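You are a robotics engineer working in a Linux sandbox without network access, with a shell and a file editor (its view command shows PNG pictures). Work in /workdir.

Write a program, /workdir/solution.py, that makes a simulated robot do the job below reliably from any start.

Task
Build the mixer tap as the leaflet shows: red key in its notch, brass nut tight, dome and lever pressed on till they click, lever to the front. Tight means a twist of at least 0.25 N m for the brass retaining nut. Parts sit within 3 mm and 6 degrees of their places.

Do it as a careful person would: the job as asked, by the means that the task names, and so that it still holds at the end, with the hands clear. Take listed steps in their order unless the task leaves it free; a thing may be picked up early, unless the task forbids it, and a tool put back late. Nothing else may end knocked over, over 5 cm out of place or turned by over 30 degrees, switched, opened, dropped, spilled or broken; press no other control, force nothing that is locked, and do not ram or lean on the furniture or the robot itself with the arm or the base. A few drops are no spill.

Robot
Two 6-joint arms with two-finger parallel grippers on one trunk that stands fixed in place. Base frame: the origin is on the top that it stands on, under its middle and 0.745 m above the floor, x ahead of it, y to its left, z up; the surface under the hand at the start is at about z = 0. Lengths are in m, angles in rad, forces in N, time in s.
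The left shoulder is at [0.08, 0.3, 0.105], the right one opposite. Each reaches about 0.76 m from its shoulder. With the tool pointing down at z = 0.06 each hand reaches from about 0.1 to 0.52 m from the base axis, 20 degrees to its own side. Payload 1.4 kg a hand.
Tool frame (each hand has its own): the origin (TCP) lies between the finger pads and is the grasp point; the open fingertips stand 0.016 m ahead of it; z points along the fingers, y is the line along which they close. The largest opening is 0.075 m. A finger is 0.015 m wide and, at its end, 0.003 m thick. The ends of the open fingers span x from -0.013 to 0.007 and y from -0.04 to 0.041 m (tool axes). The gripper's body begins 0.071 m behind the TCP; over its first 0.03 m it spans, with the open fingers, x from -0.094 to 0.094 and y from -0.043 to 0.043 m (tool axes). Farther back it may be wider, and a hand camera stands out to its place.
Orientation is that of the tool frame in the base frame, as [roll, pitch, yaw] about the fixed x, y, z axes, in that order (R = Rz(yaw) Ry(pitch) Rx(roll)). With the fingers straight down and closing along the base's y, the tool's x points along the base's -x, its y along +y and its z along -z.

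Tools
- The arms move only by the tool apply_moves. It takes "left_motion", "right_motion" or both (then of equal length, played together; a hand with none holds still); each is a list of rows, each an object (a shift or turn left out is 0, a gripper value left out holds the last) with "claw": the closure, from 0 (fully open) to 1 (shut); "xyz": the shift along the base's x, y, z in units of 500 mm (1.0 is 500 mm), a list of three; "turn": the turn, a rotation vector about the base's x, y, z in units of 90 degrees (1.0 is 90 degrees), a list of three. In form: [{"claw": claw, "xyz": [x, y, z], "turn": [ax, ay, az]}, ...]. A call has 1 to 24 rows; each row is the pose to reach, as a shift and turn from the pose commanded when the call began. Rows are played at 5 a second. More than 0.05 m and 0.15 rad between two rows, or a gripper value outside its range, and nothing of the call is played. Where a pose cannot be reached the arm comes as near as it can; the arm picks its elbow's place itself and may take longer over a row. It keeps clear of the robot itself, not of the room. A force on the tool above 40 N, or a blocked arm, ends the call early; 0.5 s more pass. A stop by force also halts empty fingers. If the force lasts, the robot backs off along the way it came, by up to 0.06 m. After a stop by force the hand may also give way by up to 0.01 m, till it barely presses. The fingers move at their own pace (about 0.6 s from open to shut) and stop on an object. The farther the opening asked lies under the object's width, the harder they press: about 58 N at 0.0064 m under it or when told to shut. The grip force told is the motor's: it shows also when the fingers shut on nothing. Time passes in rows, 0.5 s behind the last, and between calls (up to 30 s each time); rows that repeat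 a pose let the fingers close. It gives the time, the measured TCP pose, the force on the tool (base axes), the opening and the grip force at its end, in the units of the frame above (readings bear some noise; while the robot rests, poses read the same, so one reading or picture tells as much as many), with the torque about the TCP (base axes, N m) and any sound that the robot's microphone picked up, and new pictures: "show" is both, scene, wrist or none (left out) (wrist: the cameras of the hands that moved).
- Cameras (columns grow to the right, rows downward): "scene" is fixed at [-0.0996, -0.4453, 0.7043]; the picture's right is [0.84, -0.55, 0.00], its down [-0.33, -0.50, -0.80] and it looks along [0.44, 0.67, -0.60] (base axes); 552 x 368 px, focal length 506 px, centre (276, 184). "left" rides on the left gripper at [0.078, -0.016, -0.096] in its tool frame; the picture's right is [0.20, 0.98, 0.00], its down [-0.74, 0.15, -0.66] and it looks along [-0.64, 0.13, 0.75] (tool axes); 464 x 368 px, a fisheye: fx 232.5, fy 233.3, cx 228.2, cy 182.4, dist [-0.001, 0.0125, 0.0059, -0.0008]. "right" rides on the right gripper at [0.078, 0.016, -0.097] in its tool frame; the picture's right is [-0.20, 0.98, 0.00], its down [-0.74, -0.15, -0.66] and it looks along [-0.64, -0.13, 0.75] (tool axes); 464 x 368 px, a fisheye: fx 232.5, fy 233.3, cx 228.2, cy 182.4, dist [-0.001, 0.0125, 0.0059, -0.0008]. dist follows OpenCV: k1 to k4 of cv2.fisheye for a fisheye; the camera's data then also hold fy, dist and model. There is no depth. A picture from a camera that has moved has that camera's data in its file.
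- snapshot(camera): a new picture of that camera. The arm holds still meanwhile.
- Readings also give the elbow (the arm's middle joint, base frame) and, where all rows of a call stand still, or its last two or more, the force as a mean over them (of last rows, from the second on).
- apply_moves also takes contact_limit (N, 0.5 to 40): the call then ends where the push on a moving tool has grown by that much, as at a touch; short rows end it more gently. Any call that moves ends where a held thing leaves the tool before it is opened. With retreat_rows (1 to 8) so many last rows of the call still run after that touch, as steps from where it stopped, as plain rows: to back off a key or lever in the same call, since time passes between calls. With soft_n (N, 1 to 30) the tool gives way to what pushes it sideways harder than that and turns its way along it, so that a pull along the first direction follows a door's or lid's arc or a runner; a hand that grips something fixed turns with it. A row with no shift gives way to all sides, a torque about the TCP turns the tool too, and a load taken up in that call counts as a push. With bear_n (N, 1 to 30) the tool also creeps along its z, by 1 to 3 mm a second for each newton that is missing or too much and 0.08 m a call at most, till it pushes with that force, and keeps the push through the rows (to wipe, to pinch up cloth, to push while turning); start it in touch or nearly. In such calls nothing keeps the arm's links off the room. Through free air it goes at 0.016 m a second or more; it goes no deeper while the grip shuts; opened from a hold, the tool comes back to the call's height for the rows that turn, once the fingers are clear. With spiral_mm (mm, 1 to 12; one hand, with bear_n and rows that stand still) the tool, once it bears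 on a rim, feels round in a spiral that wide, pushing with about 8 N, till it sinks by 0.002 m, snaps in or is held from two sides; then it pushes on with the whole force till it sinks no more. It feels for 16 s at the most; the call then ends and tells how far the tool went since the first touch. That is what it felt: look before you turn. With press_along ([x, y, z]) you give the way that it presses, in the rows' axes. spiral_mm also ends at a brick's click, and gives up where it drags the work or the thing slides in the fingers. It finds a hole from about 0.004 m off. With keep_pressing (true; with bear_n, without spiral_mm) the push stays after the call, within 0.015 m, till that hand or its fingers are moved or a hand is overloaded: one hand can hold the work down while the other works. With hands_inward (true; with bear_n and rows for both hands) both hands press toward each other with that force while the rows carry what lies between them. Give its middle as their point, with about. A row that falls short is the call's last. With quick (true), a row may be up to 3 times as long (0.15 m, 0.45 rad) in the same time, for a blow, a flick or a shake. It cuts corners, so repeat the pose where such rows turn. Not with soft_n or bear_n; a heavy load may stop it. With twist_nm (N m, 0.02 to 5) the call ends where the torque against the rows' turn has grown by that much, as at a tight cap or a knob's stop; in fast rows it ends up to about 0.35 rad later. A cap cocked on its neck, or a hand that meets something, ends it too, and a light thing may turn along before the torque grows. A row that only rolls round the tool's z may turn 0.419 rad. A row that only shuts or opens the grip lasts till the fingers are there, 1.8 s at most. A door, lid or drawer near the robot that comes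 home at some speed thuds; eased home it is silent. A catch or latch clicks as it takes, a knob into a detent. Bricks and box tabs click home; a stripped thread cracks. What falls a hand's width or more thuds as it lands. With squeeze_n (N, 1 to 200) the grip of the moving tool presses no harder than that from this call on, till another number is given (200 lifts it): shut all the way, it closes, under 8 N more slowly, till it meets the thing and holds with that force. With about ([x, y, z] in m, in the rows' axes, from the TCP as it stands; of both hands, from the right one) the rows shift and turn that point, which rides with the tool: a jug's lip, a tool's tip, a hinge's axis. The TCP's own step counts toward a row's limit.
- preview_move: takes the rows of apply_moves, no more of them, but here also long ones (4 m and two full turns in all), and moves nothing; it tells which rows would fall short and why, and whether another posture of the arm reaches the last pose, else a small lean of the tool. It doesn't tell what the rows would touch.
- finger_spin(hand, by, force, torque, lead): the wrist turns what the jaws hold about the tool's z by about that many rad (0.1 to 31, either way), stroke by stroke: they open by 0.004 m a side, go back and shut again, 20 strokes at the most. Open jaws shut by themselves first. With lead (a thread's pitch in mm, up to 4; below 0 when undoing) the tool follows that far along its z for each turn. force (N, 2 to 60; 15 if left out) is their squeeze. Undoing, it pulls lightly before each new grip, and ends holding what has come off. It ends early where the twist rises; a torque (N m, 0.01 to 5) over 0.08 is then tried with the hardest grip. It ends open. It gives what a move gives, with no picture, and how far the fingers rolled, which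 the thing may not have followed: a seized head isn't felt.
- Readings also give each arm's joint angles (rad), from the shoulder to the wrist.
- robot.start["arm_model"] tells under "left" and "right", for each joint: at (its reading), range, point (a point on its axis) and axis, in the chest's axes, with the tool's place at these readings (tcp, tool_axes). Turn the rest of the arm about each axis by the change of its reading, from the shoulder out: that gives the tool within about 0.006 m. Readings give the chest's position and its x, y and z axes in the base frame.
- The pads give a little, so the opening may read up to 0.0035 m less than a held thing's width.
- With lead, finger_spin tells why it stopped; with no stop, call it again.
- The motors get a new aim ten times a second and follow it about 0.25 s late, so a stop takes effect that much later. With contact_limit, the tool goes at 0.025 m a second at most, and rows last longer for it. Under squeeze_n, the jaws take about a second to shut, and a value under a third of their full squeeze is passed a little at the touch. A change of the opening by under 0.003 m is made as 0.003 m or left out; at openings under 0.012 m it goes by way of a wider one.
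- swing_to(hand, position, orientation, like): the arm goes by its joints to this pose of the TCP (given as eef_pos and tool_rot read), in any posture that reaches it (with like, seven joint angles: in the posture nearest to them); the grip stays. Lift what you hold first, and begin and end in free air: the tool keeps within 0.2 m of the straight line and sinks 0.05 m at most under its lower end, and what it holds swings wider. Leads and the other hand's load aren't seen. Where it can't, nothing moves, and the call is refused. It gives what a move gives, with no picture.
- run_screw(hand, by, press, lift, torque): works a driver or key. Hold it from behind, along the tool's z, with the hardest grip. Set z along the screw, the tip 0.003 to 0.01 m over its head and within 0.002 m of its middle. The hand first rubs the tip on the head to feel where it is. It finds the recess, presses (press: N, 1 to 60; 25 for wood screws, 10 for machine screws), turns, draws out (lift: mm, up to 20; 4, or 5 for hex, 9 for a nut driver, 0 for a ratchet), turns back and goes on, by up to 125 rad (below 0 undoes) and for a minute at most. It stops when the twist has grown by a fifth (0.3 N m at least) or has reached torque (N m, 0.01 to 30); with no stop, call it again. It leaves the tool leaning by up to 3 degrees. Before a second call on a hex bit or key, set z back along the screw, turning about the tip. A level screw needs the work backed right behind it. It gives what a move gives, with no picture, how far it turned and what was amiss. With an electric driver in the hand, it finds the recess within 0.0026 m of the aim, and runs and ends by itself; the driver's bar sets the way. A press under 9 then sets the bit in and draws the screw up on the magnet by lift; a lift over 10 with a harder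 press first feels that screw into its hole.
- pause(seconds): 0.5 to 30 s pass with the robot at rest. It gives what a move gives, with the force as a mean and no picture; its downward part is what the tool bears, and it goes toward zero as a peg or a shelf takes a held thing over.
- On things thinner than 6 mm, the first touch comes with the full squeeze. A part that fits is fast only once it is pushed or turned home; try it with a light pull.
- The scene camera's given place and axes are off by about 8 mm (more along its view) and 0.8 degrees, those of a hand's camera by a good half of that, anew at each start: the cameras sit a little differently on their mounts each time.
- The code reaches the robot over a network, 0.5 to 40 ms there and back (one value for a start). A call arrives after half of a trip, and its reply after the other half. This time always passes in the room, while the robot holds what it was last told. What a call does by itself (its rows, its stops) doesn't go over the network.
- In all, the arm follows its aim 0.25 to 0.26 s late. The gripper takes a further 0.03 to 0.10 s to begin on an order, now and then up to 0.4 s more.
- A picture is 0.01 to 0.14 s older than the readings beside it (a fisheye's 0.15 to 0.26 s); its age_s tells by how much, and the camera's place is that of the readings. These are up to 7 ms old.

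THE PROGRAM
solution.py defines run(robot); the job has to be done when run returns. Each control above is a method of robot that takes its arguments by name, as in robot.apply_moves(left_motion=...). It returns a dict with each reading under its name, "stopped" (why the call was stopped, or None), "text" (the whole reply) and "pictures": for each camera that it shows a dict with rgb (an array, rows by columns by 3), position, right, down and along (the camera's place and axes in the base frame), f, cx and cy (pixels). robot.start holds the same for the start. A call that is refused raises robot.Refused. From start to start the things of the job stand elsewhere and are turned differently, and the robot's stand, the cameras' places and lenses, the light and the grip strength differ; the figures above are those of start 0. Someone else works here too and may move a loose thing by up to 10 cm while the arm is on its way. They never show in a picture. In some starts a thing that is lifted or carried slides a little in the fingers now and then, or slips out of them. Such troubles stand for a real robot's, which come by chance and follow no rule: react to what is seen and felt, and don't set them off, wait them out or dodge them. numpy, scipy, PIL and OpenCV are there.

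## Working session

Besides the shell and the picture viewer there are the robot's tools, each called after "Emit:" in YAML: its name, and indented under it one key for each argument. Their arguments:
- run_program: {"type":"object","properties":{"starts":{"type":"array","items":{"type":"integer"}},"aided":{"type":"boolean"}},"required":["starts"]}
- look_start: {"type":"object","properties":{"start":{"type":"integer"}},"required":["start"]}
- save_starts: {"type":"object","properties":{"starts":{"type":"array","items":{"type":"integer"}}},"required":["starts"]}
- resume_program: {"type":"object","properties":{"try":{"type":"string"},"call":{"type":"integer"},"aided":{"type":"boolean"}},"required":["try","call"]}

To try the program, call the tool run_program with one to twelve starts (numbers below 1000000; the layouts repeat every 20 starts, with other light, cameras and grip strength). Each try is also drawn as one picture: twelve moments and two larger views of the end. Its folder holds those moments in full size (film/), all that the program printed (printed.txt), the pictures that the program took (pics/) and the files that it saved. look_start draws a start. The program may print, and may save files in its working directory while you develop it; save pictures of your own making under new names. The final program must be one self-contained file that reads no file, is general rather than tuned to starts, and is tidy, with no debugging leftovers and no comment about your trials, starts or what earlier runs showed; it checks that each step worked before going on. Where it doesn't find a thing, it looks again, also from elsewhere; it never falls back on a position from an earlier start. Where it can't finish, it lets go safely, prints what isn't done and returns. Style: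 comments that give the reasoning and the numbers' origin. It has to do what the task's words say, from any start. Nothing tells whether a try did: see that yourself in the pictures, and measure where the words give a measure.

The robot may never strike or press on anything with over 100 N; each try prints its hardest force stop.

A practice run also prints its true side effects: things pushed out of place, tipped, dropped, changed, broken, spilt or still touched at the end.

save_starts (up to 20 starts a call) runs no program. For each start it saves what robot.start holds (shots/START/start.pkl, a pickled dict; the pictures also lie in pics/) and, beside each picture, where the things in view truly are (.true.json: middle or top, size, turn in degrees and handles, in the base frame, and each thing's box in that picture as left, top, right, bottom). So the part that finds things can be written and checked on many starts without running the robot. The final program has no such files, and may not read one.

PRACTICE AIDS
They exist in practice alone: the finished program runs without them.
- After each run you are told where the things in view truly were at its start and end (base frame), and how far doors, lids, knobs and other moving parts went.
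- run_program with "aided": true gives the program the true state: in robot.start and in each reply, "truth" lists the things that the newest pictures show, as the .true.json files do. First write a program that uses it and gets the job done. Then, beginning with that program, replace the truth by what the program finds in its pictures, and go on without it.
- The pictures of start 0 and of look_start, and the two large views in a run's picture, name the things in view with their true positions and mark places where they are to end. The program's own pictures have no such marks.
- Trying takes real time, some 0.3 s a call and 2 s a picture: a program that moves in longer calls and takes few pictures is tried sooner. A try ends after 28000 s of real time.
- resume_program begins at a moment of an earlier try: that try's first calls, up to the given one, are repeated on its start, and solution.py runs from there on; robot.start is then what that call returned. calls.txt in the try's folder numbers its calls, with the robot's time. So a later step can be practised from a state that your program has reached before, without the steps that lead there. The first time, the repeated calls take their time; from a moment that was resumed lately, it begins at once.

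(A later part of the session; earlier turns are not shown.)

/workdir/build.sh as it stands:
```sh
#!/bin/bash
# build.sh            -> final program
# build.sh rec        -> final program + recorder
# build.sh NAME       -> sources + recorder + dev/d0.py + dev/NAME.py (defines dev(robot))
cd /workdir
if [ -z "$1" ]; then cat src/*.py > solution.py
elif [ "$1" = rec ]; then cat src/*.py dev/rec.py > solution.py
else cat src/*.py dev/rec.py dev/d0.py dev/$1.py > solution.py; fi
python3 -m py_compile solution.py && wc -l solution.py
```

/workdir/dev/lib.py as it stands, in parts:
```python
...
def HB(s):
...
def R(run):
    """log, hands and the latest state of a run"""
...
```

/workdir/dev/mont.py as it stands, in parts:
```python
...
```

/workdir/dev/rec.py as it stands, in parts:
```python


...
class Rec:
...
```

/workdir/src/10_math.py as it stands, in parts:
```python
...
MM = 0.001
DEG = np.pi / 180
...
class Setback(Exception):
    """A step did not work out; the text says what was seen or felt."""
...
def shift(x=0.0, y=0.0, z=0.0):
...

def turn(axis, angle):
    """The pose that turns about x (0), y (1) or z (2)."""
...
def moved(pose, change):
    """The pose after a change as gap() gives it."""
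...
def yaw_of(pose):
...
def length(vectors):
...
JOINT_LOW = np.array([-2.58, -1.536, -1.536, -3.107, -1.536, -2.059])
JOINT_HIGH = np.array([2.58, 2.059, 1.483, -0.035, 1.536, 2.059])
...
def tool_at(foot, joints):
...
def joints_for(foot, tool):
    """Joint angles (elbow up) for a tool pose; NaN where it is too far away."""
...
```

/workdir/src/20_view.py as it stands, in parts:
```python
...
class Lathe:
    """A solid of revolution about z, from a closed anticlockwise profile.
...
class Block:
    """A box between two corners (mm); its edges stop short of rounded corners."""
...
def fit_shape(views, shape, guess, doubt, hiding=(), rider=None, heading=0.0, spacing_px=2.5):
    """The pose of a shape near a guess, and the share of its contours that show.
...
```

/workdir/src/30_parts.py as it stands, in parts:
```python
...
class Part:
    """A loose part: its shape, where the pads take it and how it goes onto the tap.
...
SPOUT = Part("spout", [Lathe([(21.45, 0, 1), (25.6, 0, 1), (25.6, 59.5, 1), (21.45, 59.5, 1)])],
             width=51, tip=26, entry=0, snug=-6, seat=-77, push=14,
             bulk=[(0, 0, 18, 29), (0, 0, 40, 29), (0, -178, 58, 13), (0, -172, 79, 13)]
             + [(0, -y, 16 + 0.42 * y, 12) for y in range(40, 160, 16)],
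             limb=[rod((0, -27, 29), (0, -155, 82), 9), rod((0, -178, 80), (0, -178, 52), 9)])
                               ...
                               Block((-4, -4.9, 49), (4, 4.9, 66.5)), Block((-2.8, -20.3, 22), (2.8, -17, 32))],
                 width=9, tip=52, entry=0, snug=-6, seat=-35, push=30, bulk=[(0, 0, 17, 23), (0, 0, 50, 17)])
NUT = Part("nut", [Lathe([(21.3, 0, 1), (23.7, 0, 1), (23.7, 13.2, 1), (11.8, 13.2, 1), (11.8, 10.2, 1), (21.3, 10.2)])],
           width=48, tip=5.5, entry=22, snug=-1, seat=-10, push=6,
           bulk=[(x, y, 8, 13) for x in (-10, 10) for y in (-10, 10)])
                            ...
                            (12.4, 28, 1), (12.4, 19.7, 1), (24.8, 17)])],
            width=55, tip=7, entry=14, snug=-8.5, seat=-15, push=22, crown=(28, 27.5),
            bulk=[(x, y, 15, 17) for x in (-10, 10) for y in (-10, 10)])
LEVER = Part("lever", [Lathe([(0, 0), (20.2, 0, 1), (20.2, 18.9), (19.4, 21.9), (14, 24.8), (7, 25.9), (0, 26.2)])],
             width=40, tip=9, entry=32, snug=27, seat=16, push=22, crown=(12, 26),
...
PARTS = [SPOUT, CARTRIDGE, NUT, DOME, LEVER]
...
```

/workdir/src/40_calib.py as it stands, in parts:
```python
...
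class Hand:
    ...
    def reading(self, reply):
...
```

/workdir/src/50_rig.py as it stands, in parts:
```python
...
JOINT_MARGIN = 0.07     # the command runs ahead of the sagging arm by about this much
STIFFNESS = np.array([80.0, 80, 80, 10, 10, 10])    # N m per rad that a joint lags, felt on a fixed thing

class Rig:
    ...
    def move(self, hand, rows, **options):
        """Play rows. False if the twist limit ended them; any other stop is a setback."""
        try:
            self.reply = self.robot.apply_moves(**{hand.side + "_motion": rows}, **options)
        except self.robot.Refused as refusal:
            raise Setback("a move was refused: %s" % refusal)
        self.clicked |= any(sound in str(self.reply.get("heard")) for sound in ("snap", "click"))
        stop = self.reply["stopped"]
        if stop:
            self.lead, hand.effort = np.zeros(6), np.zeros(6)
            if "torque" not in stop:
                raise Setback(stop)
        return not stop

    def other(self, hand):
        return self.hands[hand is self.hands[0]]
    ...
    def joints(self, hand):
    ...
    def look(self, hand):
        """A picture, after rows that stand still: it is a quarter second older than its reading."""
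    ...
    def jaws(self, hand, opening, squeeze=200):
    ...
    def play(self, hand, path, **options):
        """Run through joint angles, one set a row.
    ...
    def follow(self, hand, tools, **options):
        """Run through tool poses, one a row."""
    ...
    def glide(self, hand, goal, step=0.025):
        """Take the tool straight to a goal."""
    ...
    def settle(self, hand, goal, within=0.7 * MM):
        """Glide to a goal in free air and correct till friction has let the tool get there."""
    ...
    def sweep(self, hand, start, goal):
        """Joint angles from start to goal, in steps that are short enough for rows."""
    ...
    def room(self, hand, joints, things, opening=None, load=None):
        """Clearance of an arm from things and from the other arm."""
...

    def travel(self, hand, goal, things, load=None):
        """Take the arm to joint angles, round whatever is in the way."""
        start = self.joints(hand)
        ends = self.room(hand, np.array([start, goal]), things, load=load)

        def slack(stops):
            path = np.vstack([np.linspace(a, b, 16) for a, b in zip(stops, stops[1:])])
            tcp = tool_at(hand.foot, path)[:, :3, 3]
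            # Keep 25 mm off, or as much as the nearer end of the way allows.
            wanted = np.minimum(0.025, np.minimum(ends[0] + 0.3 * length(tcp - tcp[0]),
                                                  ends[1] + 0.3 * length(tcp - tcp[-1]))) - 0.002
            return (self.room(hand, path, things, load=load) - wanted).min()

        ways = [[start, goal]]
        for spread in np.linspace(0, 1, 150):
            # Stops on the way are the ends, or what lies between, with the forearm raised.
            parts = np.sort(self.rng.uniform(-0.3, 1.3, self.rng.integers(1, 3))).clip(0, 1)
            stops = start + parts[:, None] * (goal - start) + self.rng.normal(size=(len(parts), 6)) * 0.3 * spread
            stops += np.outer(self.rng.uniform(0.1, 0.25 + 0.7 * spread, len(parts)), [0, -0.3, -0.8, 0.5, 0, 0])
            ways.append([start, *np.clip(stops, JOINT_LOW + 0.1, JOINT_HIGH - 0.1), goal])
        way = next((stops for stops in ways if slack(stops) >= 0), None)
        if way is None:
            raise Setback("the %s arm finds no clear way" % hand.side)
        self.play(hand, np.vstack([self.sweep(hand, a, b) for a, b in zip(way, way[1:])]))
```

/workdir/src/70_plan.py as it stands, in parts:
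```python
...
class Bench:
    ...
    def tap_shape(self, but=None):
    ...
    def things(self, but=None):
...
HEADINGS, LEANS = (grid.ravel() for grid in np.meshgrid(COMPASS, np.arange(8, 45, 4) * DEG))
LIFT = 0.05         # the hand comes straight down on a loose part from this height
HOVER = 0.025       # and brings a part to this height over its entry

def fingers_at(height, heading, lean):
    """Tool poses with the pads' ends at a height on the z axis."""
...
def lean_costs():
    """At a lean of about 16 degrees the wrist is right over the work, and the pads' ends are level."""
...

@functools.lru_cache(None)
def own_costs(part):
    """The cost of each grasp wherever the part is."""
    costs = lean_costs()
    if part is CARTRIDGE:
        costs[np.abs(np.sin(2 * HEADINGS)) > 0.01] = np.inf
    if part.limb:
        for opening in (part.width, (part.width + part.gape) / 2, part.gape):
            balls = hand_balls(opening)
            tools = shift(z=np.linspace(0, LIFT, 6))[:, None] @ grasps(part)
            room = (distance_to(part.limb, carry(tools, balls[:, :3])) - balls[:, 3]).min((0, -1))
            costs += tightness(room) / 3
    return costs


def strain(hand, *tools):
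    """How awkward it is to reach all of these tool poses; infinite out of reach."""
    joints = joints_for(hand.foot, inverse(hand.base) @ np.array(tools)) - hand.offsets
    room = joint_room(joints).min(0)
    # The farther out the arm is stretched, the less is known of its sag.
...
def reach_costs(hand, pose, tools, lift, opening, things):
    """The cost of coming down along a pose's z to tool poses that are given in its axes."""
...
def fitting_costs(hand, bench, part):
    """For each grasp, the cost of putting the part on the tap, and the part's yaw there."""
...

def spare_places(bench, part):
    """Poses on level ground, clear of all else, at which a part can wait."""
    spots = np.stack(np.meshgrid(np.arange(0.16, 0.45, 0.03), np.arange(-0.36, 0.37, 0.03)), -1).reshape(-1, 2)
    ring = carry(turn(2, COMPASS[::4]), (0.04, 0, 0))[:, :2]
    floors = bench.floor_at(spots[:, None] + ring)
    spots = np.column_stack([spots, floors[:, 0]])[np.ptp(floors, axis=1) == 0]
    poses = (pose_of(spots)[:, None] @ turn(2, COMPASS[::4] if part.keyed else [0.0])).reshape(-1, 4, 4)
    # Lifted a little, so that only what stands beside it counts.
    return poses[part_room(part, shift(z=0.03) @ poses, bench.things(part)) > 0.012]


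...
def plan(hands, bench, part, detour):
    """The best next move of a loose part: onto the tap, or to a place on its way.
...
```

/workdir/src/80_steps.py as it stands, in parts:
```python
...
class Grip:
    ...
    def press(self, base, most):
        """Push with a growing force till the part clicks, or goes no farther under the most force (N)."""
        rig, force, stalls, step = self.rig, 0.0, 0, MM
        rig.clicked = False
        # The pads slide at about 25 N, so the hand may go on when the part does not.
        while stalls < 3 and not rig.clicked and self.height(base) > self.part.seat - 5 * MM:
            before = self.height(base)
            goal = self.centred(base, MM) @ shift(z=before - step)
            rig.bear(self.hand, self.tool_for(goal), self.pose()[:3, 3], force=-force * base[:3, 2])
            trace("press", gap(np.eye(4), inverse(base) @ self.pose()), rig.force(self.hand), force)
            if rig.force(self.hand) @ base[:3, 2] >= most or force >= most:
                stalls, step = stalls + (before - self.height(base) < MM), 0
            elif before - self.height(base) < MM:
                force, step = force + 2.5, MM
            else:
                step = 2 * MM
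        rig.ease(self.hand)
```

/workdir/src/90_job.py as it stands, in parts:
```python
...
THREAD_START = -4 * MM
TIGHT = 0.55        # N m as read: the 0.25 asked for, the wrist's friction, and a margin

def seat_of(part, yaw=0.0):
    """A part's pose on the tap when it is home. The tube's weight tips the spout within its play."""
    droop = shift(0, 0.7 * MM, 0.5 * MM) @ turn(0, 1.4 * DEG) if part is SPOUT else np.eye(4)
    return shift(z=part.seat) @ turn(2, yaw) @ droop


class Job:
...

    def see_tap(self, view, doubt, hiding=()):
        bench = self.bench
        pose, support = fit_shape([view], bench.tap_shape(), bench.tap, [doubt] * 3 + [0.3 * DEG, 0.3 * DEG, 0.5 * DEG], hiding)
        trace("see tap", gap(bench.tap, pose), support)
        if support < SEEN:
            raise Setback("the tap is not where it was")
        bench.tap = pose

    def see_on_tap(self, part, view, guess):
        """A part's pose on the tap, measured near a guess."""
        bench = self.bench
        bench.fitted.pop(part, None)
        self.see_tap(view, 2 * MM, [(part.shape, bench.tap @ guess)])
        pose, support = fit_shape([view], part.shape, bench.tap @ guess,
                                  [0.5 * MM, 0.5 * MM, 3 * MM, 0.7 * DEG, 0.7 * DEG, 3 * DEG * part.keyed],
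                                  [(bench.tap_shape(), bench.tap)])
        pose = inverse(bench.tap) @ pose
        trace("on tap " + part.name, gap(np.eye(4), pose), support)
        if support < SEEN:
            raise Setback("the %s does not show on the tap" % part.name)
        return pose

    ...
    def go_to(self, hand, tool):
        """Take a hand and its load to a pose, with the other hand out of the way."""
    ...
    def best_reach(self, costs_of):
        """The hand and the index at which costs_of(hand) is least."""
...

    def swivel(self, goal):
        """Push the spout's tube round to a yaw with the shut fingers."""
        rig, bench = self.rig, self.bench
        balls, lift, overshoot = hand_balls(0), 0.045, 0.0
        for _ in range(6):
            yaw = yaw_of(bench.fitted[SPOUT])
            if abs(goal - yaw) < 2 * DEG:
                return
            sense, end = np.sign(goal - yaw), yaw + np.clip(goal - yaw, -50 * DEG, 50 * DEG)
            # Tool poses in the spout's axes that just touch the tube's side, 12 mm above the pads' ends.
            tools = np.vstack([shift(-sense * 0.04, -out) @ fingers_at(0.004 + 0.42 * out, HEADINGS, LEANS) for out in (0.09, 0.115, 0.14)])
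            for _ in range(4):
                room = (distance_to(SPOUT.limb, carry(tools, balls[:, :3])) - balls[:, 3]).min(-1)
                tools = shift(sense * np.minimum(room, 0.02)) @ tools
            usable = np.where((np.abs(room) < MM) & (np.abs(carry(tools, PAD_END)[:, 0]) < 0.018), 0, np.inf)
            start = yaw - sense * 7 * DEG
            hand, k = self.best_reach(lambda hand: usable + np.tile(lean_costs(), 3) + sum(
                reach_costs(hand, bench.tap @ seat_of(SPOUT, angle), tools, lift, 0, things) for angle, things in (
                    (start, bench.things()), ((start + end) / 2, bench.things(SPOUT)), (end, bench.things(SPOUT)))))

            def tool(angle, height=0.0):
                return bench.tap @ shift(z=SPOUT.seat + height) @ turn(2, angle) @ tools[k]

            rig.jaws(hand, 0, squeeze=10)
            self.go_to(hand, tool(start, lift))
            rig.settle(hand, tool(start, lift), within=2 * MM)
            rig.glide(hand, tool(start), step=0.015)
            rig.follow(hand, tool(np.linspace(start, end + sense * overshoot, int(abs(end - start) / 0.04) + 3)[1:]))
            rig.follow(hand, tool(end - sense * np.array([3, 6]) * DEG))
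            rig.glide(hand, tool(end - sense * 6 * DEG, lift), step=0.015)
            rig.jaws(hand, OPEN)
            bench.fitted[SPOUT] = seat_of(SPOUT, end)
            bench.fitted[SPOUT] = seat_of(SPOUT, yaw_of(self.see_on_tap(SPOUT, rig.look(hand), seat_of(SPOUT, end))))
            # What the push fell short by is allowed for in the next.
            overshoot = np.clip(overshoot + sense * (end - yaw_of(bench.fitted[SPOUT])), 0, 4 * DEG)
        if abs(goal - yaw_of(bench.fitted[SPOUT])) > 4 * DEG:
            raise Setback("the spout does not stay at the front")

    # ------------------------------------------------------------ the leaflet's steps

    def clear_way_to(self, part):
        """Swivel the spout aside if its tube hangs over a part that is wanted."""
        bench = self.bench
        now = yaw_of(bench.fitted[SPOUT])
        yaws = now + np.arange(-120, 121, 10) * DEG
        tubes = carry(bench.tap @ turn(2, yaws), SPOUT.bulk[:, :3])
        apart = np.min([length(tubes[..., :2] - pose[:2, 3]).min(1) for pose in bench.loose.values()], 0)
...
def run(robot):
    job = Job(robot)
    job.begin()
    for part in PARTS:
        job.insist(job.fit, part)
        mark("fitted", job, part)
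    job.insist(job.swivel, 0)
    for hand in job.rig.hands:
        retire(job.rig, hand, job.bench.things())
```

View /workdir/viz/a.png

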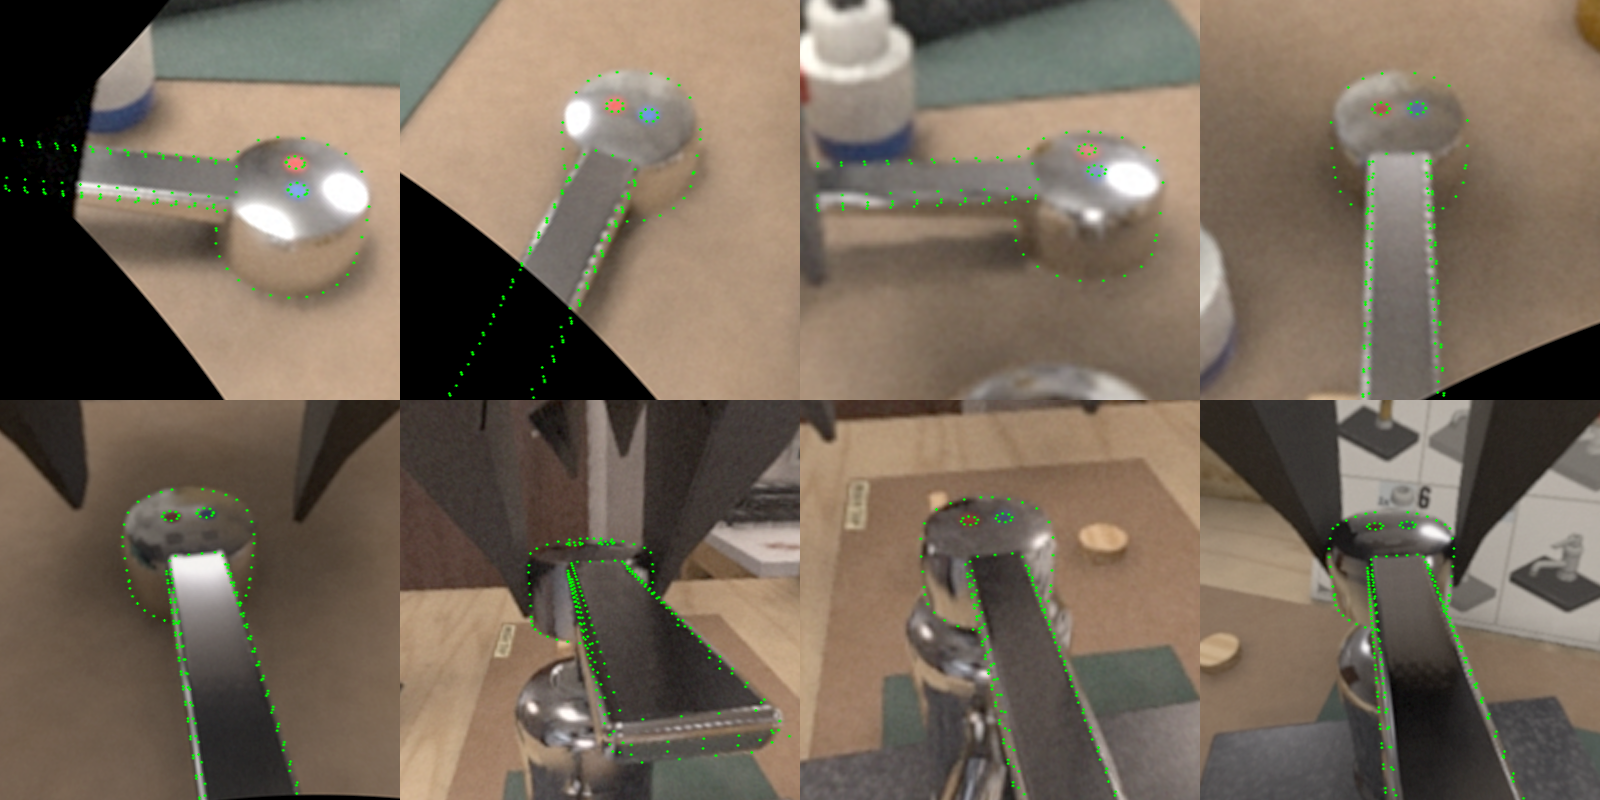

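```bash
cd /workdir
awk '$1>=440 && $1<=450 && $2=="press"' runs/023_start2/trace.txt | awk '{print $5,$11,$12,$15,$18}' | tr '\n' '|'; cat > /tmp/a.py <<'E'
exec(open('/workdir/dev/lib.py').read())
log,hands=R('023_start2'); h=hands['right']
p0=h.reading(log[403][2]); rows=log[404][1]['right_motion']; print(len(rows),len(log[405][1]['right_motion']))
for k,r in enumerate(rows):
    if k>12 and k%2: p=moved(p0,np.r_[np.array(r['xyz'])*.5,np.array(r['turn'])*np.pi/2]); print(k+1,joints_for(h.foot,p).round(2),p[:3,3].round(3))
for i in (404,405,406): print(i,joints_for(h.foot,h.reading(log[i][2])).round(2),log[i][2]['right_eef_pos'],log[i][2]['time_s'])
E
python3 /tmp/a.py
```

```text
26.8 -2.3] 0.00 0.189], 0.172)|22.8 -5.1] 2.50 0.186], 0.168)|17.7 2.7] 2.50 0.18], 0.162)|17.6 4.9] 2.50 0.179], 0.162)|16.5 2.2] 5.00 0.179], 0.162)|16.5 1.1] 5.00 0.179], 0.162)|16.5 4.6] 7.50 0.179], 0.162)|16.2 5.4] 10.00 0.179], 0.162)|15.7 8.8] 12.50 0.179], 0.162)|15.2 13.1] 15.00 0.178], 0.162)|14.4 19.1] 17.50 0.177], 0.162)|24 3
14 [ 0.98  0.13 -0.71 -0.37  0.23  0.29] [0.259 0.042 0.38 ]
16 [ 1.03  0.14 -0.92 -0.29  0.31  0.42] [0.226 0.043 0.429]
18 [ 1.09  0.16 -1.12 -0.21  0.38  0.54] [0.19  0.035 0.472]
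20 [ 1.07  0.25 -1.05 -0.22  0.37  0.53] [0.216 0.066 0.421]
22 [ 1.05  0.35 -0.99 -0.23  0.36  0.52] [0.239 0.089 0.366]
24 [ 1.03  0.44 -0.93 -0.24  0.35  0.5 ] [0.259 0.105 0.308]
404 [ 1.04  0.25 -1.23 -0.12  0.39  0.49] [0.2057, 0.0366, 0.456] 564.5
405 [ 1.    0.1  -0.65 -0.33  0.38  0.5 ] [0.2302, 0.0444, 0.3648] 565.6
406 [ 1.    0.1  -0.65 -0.33  0.38  0.5 ] [0.2301, 0.0443, 0.3647] 566.6
```

```bash
cd /workdir; python3 - <<'E'
p='src/30_parts.py'; s=open(p).read()
a=s.index('LEVER = Part('); b=s.index('PARTS = ')
s=s[:a]+'''# Chrome walls mirror the board and hardly show; the two dots and the blade's flat top do.
BLADE = shift(0, -20 * MM, 21.6 * MM) @ turn(0, -0.073)
LEVER = Part("lever", [Lathe([(0, 0), (20.3, 0, 1), (20.3, 18), (19.5, 23), (14, 24.9), (7, 25.7), (0, 26)])]
             + [Lathe([(0, 25), (2.45, 25), (2.45, 26, 1), (0, 26)], shift(x * MM)) for x in (-5.15, 5.15)],
             width=40, tip=9, entry=32, snug=24, seat=18, push=22, crown=(12, 26),
             bulk=[(0, 0, 16, 21)] + [(0, -y, 20 + 0.075 * y, 11) for y in range(30, 100, 13)],
             limb=[Block((-7.3, -80.3, -2.3), (7.3, 4.2, 2.3), BLADE), Block((-8.5, -81.5, -0.5), (8.5, 6, 0.5), BLADE)])
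'''+s[b:]
s=s.replace("width=51, tip=26, entry=0, snug=-6, seat=-77, push=14","width=51, tip=17, entry=0, snug=-10, seat=-74.5, push=10")
s=s.replace("entry=0, snug=-6, seat=-35","entry=0, snug=-8, seat=-35").replace("snug=-1, seat=-10","snug=-0.5, seat=-10").replace("snug=-8.5","snug=-5")
open(p,'w').write(s)

p='src/50_rig.py'; s=open(p).read()
s=s.replace('''"""Play rows. False if the twist limit ended them; any other stop is a setback."""''','''"""Play rows. False if they fell short or the twist limit ended them; any other stop is a setback."""''')
s=s.replace('''        stop = self.reply["stopped"]
        if stop:
            self.lead, hand.effort = np.zeros(6), np.zeros(6)
            if "torque" not in stop:
                raise Setback(stop)
        return not stop
''','''        stop = self.reply["stopped"]
        if not stop and "out of reach" not in self.reply["text"]:
            return True
        self.lead, hand.effort = np.zeros(6), np.zeros(6)
        if stop and "torque" not in stop:
            raise Setback(stop)
        return False
''')
a=s.index('    def travel(')
s=s[:a]+'''    def way_to(self, hand, goal, things, load):
        """Joint angles from where the arm is to a goal, between which it keeps clear of things."""
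        start = self.joints(hand)
        ends = self.room(hand, np.array([start, goal]), things, load=load)
        for spread in np.linspace(0, 1, 250):
            # Stops on the way are the ends, or what lies between, with the forearm raised.
            parts = np.sort(self.rng.uniform(-0.3, 1.3, self.rng.integers(1, 3) if spread else 0)).clip(0, 1)
            stops = start + parts[:, None] * (goal - start) + self.rng.normal(size=(len(parts), 6)) * 0.3 * spread
            stops += np.outer(self.rng.uniform(0.1, 0.25 + 0.7 * spread, len(parts)), [0, -0.3, -0.8, 0.5, 0, 0])
            stops[:, 2] = np.maximum(stops[:, 2], STRETCHED)
            stops = [start, *np.clip(stops, JOINT_LOW + 0.12, JOINT_HIGH - 0.12), goal]
            path = np.vstack([np.linspace(a, b, 16) for a, b in zip(stops, stops[1:])])
            tcp = tool_at(hand.foot, path)[:, :3, 3]
            # Keep 25 mm off, or as much as the nearer end of the way allows.
            wanted = np.minimum(0.025, np.minimum(ends[0] + 0.3 * length(tcp - tcp[0]),
                                                  ends[1] + 0.3 * length(tcp - tcp[-1]))) - 0.002
            if (self.room(hand, path, things, load=load) >= wanted).all():
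                return stops
        raise Setback("the %s arm finds no clear way" % hand.side)

    def travel(self, hand, goal, things, load=None):
        """Take the arm to joint angles, round whatever is in the way."""
        for _ in range(3):
            way = self.way_to(hand, goal, things, load)
            self.play(hand, np.vstack([self.sweep(hand, a, b) for a, b in zip(way, way[1:])]))
            if np.abs(self.joints(hand) - goal).max() < 0.12:
                return
        raise Setback("the %s arm does not get where it is sent" % hand.side)
'''
s=s.replace('''STIFFNESS =''','''STRETCHED = -0.85       # with a straighter elbow than this, that command may lie out of reach
STIFFNESS =''',1)
open(p,'w').write(s)

p='src/80_steps.py'; s=open(p).read()
s=s.replace("        rig.clicked = False\n","")
open(p,'w').write(s)

p='src/70_plan.py'; s=open(p).read()
s=s.replace('''def spare_places(''','''@functools.lru_cache(None)
def tube_grasps():
    """Tool poses in the spout's axes that take its tube from above, and what each costs."""
    tools, costs = [], []
    along = np.abs(np.sin(HEADINGS)) > np.cos(16 * DEG)
    for out, roll in itertools.product((0.095, 0.125, 0.15), np.arange(-30, 31, 15) * DEG):
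        tools.append(shift(0, -out, 0.0178 + 0.414 * out) @ turn(1, roll) @ fingers_at(-0.012, HEADINGS[along], LEANS[along]))
        costs.append(lean_costs()[along] + (np.cos(HEADINGS[along]) / 0.25) ** 2 + (roll / 0.35) ** 2 + (0.15 - out) / 0.04)
    return np.vstack(tools), np.concatenate(costs)


def swivel_costs(hand, bench, yaws):
    """For each grasp of the tube, the cost of leading it through these yaws."""
    tools, costs = tube_grasps()
    return costs + np.max([reach_costs(hand, bench.tap @ shift(z=SPOUT.seat) @ turn(2, yaw), tools, LIFT, TUBE_GAPE,
                                       bench.things(SPOUT)) for yaw in yaws], 0)


def spare_places(''')
s=s.replace('''HOVER = 0.025 ''','''TUBE_GAPE = 0.055
HOVER = 0.025 ''')
open(p,'w').write(s)

p='src/90_job.py'; s=open(p).read()
a=s.index('    def swivel('); b=s.index("    # ------------------------------------------------------------ the leaflet's steps")
s=s[:a]+'''    def swivel(self, goal):
        """Measure the spout's yaw from above its tube, and lead it round till that is the goal."""
        rig, bench = self.rig, self.bench

        def measure(hand):
            yaw = yaw_of(self.see_on_tap(SPOUT, rig.look(hand), bench.fitted[SPOUT]))
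            bench.fitted[SPOUT] = seat_of(SPOUT, yaw)
            return yaw

        for _ in range(6):
            yaw = yaw_of(bench.fitted[SPOUT])
            end = yaw + np.clip(goal - yaw, -60 * DEG, 60 * DEG)
            hand, k = self.best_reach(lambda hand: swivel_costs(hand, bench, np.linspace(yaw, end, 4)))

            def tool(angle, lift=0.0):
                return bench.tap @ shift(z=SPOUT.seat + lift) @ turn(2, angle) @ tube_grasps()[0][k]

            rig.jaws(hand, TUBE_GAPE)
            self.go_to(hand, tool(yaw, LIFT))
            yaw = measure(hand)
            if abs(goal - yaw) > STRAIGHT:
                rig.glide(hand, tool(yaw, LIFT / 2))
                rig.settle(hand, tool(yaw), within=2 * MM)
                # A light grip centres the tube and lets it slide.
                rig.jaws(hand, 0, squeeze=8)
                rig.follow(hand, tool(np.linspace(yaw, end, int(abs(end - yaw) / 0.06) + 2)[1:]))
                rig.settle(hand, tool(end), within=MM)
                rig.jaws(hand, TUBE_GAPE)
                bench.fitted[SPOUT] = seat_of(SPOUT, end)
                rig.glide(hand, tool(end, LIFT), step=0.015)
                yaw = measure(hand)
            if abs(goal - yaw) < 1.5 * STRAIGHT:
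                return
        raise Setback("the spout does not stay where it is turned to")

'''+s[b:]
s=s.replace('''TIGHT = 0.55 ''','''STRAIGHT = 1.2 * DEG    # at the spout's middle that is under 2 mm
TIGHT = 0.55 ''')
s=s.replace('''        bench.fitted.pop(part, None)
        self.see_tap(view, 2 * MM, [(part.shape, bench.tap @ guess)])
''','''        self.see_tap(view, 2 * MM, [(part.shape, bench.tap @ guess)], but=part)
''').replace("[(bench.tap_shape(), bench.tap)])","[(bench.tap_shape(part), bench.tap)])")
s=s.replace("def see_tap(self, view, doubt, hiding=()):","def see_tap(self, view, doubt, hiding=(), but=None):").replace("fit_shape([view], bench.tap_shape(), bench.tap,","fit_shape([view], bench.tap_shape(but), bench.tap,")
s=s.replace('''    for part in PARTS:
        job.insist''','''    for part in PARTS:
        job.rig.clicked = False
        job.insist''')
s=s.replace("droop = shift(0, 0.7 * MM, 0.5 * MM) @ turn(0, 1.4 * DEG)","droop = shift(0, 0.6 * MM, 0.5 * MM) @ turn(0, 1.4 * DEG)")
open(p,'w').write(s)
E
cat > /tmp/a.py <<'E'
exec(open('/workdir/dev/lib.py').read())
for s in range(20):
    hands,b=HB(s); t=time.time(); m=plan(hands,b,SPOUT,4); c,y=fitting_costs(m.hand,b,SPOUT); yaw=y[m.grasp]
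    b.fitted={P:shift(z=P.seat) for P in PARTS}; b.loose={}
    o=[]
    for ys in ([0],np.linspace(0,yaw,4),np.linspace(0,.7,4),np.linspace(0,-.7,4)): o.append('%.1f'%min(swivel_costs(h,b,ys).min() for h in hands))
    print(s,m.hand.side[0],'%.1f hd%.0f ln%.0f yaw%.0f'%(m.cost,np.degrees(HEADINGS[m.grasp]),np.degrees(LEANS[m.grasp]),np.degrees(yaw)),o,'%.1fs'%(time.time()-t))
E
python3 /tmp/a.py
```

```text
0 l 1.4 hd68 ln20 yaw0 ['1.0', '1.0', '1.7', '1.9'] 1.8s
1 l 3.7 hd255 ln20 yaw-60 ['1.0', '2.0', '2.4', '1.3'] 2.0s
2 l 0.7 hd292 ln20 yaw0 ['0.9', '0.9', '1.3', '1.1'] 3.2s
3 l 2.8 hd112 ln20 yaw0 ['0.7', '0.7', '1.8', '1.5'] 2.4s
4 r 5.5 hd270 ln40 yaw0 ['0.5', '0.5', '0.6', '0.6'] 2.9s
5 l 1.1 hd300 ln24 yaw0 ['0.9', '0.9', '3.4', '1.3'] 2.7s
6 l 4.9 hd128 ln16 yaw-90 ['0.9', '2.7', '1.7', '1.3'] 2.5s
7 l 0.8 hd300 ln20 yaw0 ['1.6', '1.6', '5.0', '1.6'] 2.4s
8 l 2.5 hd315 ln24 yaw0 ['1.1', '1.1', '2.9', '1.9'] 2.2s
9 l 1.0 hd232 ln24 yaw0 ['0.7', '0.7', '0.8', '0.7'] 1.9s
10 l 5.3 hd240 ln28 yaw-83 ['1.1', 'inf', '1.1', '4.5'] 2.4s
11 l 1.9 hd60 ln20 yaw0 ['0.8', '0.8', '1.1', '0.8'] 2.3s
12 l 1.4 hd240 ln20 yaw0 ['1.9', '1.9', '1.9', '1.9'] 2.3s
13 l 3.2 hd120 ln16 yaw0 ['0.7', '0.7', '1.2', '1.9'] 1.8s
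14 l 0.6 hd248 ln20 yaw0 ['1.6', '1.6', '1.6', '5.7'] 2.1s
15 l 1.8 hd120 ln20 yaw0 ['0.9', '0.9', '1.4', '2.3'] 1.8s
16 l 1.1 hd60 ln20 yaw0 ['1.5', '1.5', '2.5', '2.2'] 2.0s
17 l 3.2 hd232 ln32 yaw0 ['1.6', '1.6', '7.4', '1.6'] 2.1s
18 l 4.2 hd68 ln20 yaw-83 ['1.5', '3.3', '5.2', '1.5'] 2.5s
19 l 3.0 hd240 ln20 yaw0 ['1.6', '1.6', '2.0', '1.6'] 2.6s
```

```bash
cd /workdir; python3 - <<'E'
p='src/90_job.py'; s=open(p).read()
s=s.replace('''            end = yaw + np.clip(goal - yaw, -60 * DEG, 60 * DEG)
            hand, k = self.best_reach(lambda hand: swivel_costs(hand, bench, np.linspace(yaw, end, 4)))
''','''            # Shorter ways cost more, but may be easier to reach.
            ends = yaw + np.clip(goal - yaw, -SWIVELS, SWIVELS)
            hand, way, k = self.best_reach(lambda hand: [
                swivel_costs(hand, bench, np.linspace(yaw, end, 4)) + 4 * abs(goal - end) for end in ends])
            end = ends[way]
''')
s=s.replace('''STRAIGHT = ''','''SWIVELS = np.array([90, 50, 25]) * DEG
STRAIGHT = ''',1)
open(p,'w').write(s)
E
./build.sh full; (sleep 200; top -b -n1 | head -12 > /tmp/top.txt) > /dev/null 2>&1 &
```

```text
1763 solution.py
```

Emit:
run_program:
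  starts: [1,4,6,10,13,18]
  aided: true

```text
start 1: the program ran to its end; ended at 421 s after 317 calls; force stops 0; side effects: tap cartridge is still touched; picture: runs/026_start1/film.png
truly, at the start (base frame, m): granite offcut with the tap body middle [0.282, 0.118, 0.078], turned 145.0 degrees; swivel spout middle [0.385, 0.404, 0.037], turned 51.0 degrees; tap cartridge middle [0.396, -0.082, 0.043], turned -90.0 degrees; brass retaining nut middle [0.398, -0.172, 0.016], turned -90.0 degrees; chrome dome middle [0.306, -0.195, 0.023], turned 166.0 degrees; tap lever middle [0.287, -0.083, 0.025], turned -90.0 degrees; tap kit board middle [0.327, 0.127, 0.032], turned -90.0 degrees; mixer tap leaflet middle [0.6, 0.089, 0.133], turned -90.0 degrees
truly, at the end (base frame, m): granite offcut with the tap body middle [0.282, 0.118, 0.078], turned 145.0 degrees; swivel spout middle [0.336, 0.064, 0.113], turned 78.0 degrees; tap cartridge middle [0.256, 0.082, 0.227], turned 145.0 degrees; brass retaining nut middle [0.398, -0.172, 0.016], turned -90.0 degrees; tap lever middle [0.287, -0.083, 0.025], turned -90.0 degrees; tap kit board middle [0.327, 0.127, 0.032], turned -90.0 degrees; mixer tap leaflet middle [0.6, 0.089, 0.133], turned -90.0 degrees
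32 plan spout left 3.71 [262.5 20] True
95 !!   [" can't take that pose from this posture; short by 0.0 m and 0.052 rad)"]
97 plan cartridge right 7.09 [180 16] False
124 plan cartridge right 1.81 [270 28] True
175 !! stopped in row 1 (right hand): the arm was blocked; the commanded pose is now the measured  
Setback: stopped in row 1 (right hand): the arm was blocked; the commanded pose is now the measured one
228 !! stopped in row 1 (right hand): the arm was blocked; the commanded pose is now the measured  
Setback: stopped in row 1 (right hand): the arm was blocked; the commanded pose is now the measured one
279 !! stopped in row 1 (right hand): the arm was blocked; the commanded pose is now the measured  
Setback: stopped in row 1 (right hand): the arm was blocked; the commanded pose is now the measured one
Setback: the right arm cannot reach along that way
Setback: the right arm finds no clear way
Setback: the right arm finds no clear way
SETBACK the right arm finds no clear way
real 691 s

start 4: the program ran to its end; ended at 633 s after 446 calls; force stops 0; side effects: none; picture: runs/026_start4/film.png
truly, at the start (base frame, m): granite offcut with the tap body middle [0.282, -0.167, 0.078], turned 127.0 degrees; swivel spout middle [0.421, 0.133, 0.037], turned -175.0 degrees; tap cartridge middle [0.391, -0.394, 0.043], turned -91.0 degrees; brass retaining nut middle [0.409, -0.471, 0.016], turned -155.0 degrees; chrome dome middle [0.292, -0.483, 0.023], turned -91.0 degrees; tap lever middle [0.282, -0.393, 0.025], turned -91.0 degrees
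truly, at the end (base frame, m): granite offcut with the tap body middle [0.282, -0.167, 0.078], turned 127.0 degrees; swivel spout middle [0.31, -0.144, 0.113], turned 128.0 degrees; tap cartridge middle [0.248, -0.193, 0.143], turned 127.0 degrees; brass retaining nut middle [0.246, -0.194, 0.141], turned -107.0 degrees; chrome dome middle [0.246, -0.194, 0.144], turned -1.0 degrees; tap lever middle [0.278, -0.169, 0.177], turned 128.0 degrees; tap kit board middle [0.325, -0.183, 0.032], turned -91.0 degrees; mixer tap leaflet middle [0.608, -0.251, 0.133], turned -90.0 degrees
32 plan spout right 4.73 [262.5 36] True
83 !!   [": the arm would meet the robot's body; short by 0.007 m and 0.017 rad)"]
84 !!   [": the arm would meet the robot's body; short by 0.028 m and 0.105 rad)"]
85 !!   [": the arm would meet the robot's body; short by 0.021 m and 0.087 rad)"]
86 !!   [": the arm would meet the robot's body; short by 0.028 m and 0.105 rad)"]
87 !!   [": the arm would meet the robot's body; short by 0.027 m and 0.105 rad)"]
88 !!   [": the arm would meet the robot's body; short by 0.028 m and 0.105 rad)"]
92 plan cartridge right 5.79 [0 12] False
116 plan cartridge right 1.02 [270 24] True
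169 plan nut right 1.10 [127.5 20] True
307 plan dome right 0.64 [52.5 20] True
Setback: the dome is not where it was
342 plan dome right 0.80 [30 20] True
377 !!  snap 
381 plan lever right 5.91 [82.5 12] False
404 plan lever right 1.35 [270 24] True
438 !!  snap 
real 886 s

start 6: the program ran to its end; ended at 470 s after 329 calls; force stops 0; side effects: tap spout is still touched; picture: runs/026_start6/film.png
truly, at the start (base frame, m): granite offcut with the tap body middle [0.341, 0.111, 0.078], turned -45.0 degrees; swivel spout middle [0.329, 0.413, 0.037], turned -169.0 degrees; tap cartridge middle [0.43, -0.085, 0.043], turned 102.0 degrees; brass retaining nut middle [0.443, -0.18, 0.016], turned -24.0 degrees; chrome dome middle [0.336, -0.198, 0.023], turned -91.0 degrees; tap lever middle [0.326, -0.108, 0.025], turned -91.0 degrees; tap kit board middle [0.369, 0.102, 0.032], turned -91.0 degrees; mixer tap leaflet middle [0.647, 0.077, 0.133], turned -90.0 degrees
truly, at the end (base frame, m): granite offcut with the tap body middle [0.341, 0.111, 0.078], turned -45.0 degrees; swivel spout middle [0.298, 0.092, 0.159], turned -54.0 degrees; tap cartridge middle [0.43, -0.085, 0.043], turned 102.0 degrees; brass retaining nut middle [0.443, -0.18, 0.016], turned -24.0 degrees; chrome dome middle [0.336, -0.198, 0.023], turned -91.0 degrees; tap lever middle [0.326, -0.108, 0.025], turned -91.0 degrees; tap kit board middle [0.369, 0.102, 0.032], turned -91.0 degrees; mixer tap leaflet middle [0.647, 0.077, 0.133], turned -90.0 degrees
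32 plan spout left 5.07 [127.5 16] True
48 !!   ['t 4 at its end (1 is at the shoulder); short by 0.019 m and 0.105 rad)']
49 !!   ['t 4 at its end (1 is at the shoulder); short by 0.021 m and 0.105 rad)']
54 !!   ['t 4 at its end (1 is at the shoulder); short by 0.004 m and 0.017 rad)']
Setback: the left arm cannot reach along that way
137 plan spout left 1.66 [60 20] True
Setback: the spout hangs on an edge, 80 mm over its seat
Setback: the spout hangs on an edge, 68 mm over its seat
Setback: the left arm cannot reach along that way
Setback: the left arm cannot reach along that way
Setback: the left arm cannot reach along that way
SETBACK the left arm cannot reach along that way
real 800 s

start 10: the program ran to its end; ended at 668 s after 493 calls; force stops 0; side effects: none; picture: runs/026_start10/film.png
truly, at the start (base frame, m): granite offcut with the tap body middle [0.335, -0.018, 0.078], turned 166.0 degrees; swivel spout middle [0.367, 0.243, 0.043], turned 60.0 degrees; tap cartridge middle [0.321, -0.167, 0.045], turned 6.0 degrees; brass retaining nut middle [0.453, -0.326, 0.016], turned -18.0 degrees; chrome dome middle [0.339, -0.346, 0.023], turned -90.0 degrees; tap lever middle [0.388, -0.227, 0.025], turned 88.0 degrees; tap kit board middle [0.368, -0.046, 0.032], turned -90.0 degrees; mixer tap leaflet middle [0.657, 0.006, 0.133], turned -90.0 degrees
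truly, at the end (base frame, m): granite offcut with the tap body middle [0.335, -0.017, 0.078], turned 166.0 degrees; swivel spout middle [0.345, 0.018, 0.113], turned 166.0 degrees; chrome dome middle [0.324, -0.061, 0.144], turned -36.0 degrees; tap lever middle [0.334, -0.022, 0.177], turned 167.0 degrees
32 plan spout left 5.26 [240 28] True
Setback: the spout does not show on the tap
104 plan spout right 2.33 [285 28] True
168 plan cartridge right 6.01 [0 12] False
191 plan cartridge right 1.45 [270 28] True
242 plan nut right 1.50 [7.5 20] True
385 plan dome right 0.80 [75 20] True
426 !!  snap 
430 plan lever right 1.18 [255 24] True
471 !!  snap 
real 976 s

start 13: the program ran to its end; ended at 567 s after 418 calls; force stops 0; side effects: none; picture: runs/026_start13/film.png
truly, at the start (base frame, m): granite offcut with the tap body middle [0.367, 0.14, 0.078], turned -168.0 degrees; swivel spout middle [0.317, 0.454, 0.037], turned -83.0 degrees; tap cartridge middle [0.467, -0.014, 0.043], turned -171.0 degrees; brass retaining nut middle [0.419, -0.154, 0.016], turned -92.0 degrees; chrome dome middle [0.326, -0.13, 0.023], turned -114.0 degrees; tap lever middle [0.312, -0.06, 0.025], turned -92.0 degrees; tap kit board middle [0.36, 0.148, 0.032], turned -92.0 degrees; mixer tap leaflet middle [0.658, 0.179, 0.133], turned -90.0 degrees
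truly, at the end (base frame, m): granite offcut with the tap body middle [0.368, 0.14, 0.078], turned -168.0 degrees; swivel spout middle [0.36, 0.176, 0.113], turned -168.0 degrees; chrome dome middle [0.377, 0.096, 0.144], turned -87.0 degrees; tap lever middle [0.366, 0.135, 0.177], turned -166.0 degrees; tap kit board middle [0.36, 0.148, 0.032], turned -92.0 degrees
33 plan spout left 2.24 [120 16] True
96 plan cartridge left 4.62 [90 32] True
152 plan nut right 4.06 [112.5 36] True
299 plan dome left 2.66 [52.5 20] True
345 !!  snap 
349 plan lever left 3.09 [105 24] True
398 !!  snap 
real 855 s

start 18: the program ran to its end; ended at 526 s after 286 calls; force stops 0; side effects: none; picture: runs/026_start18/film.png
truly, at the start (base frame, m): granite offcut with the tap body middle [0.33, 0.108, 0.078], turned 15.0 degrees; swivel spout middle [0.302, 0.456, 0.035], turned -62.0 degrees; tap cartridge middle [0.453, -0.05, 0.043], turned -90.0 degrees; brass retaining nut middle [0.455, -0.14, 0.016], turned -90.0 degrees; chrome dome middle [0.355, -0.14, 0.023], turned -90.0 degrees; tap lever middle [0.344, -0.05, 0.025], turned -90.0 degrees; tap kit board middle [0.385, 0.16, 0.032], turned -90.0 degrees; mixer tap leaflet middle [0.655, 0.098, 0.133], turned -91.0 degrees
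truly, at the end (base frame, m): granite offcut with the tap body middle [0.331, 0.108, 0.078], turned 15.0 degrees; swivel spout middle [0.251, 0.107, 0.113], turned -56.0 degrees; tap cartridge middle [0.415, 0.025, 0.043], turned -48.0 degrees; brass retaining nut middle [0.455, -0.14, 0.016], turned -90.0 degrees; chrome dome middle [0.355, -0.14, 0.023], turned -90.0 degrees; tap lever middle [0.344, -0.05, 0.025], turned -90.0 degrees; tap kit board middle [0.385, 0.16, 0.032], turned -90.0 degrees; mixer tap leaflet middle [0.655, 0.098, 0.133], turned -91.0 degrees
32 plan spout left 4.14 [60 20] True
99 plan cartridge left 5.95 [0 36] True
114 !! stopped in row 6 (left hand): the held thing left the tool; the commanded pose is now the  thud 
Setback: stopped in row 6 (left hand): the held thing left the tool; the commanded pose is now the measured one
143 plan cartridge left 8.29 [0 16] False
Setback: the cartridge is not where it was
178 plan cartridge right 8.91 [90 20] False
Setback: the cartridge is not where it was
213 plan cartridge right 9.12 [90 20] False
Setback: the cartridge is not where it was
248 plan cartridge right 9.13 [90 20] False
Setback: the cartridge is not where it was
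283 plan cartridge right 9.08 [90 20] False
Setback: the cartridge is not where it was
SETBACK the cartridge is not where it was
real 512 s
```

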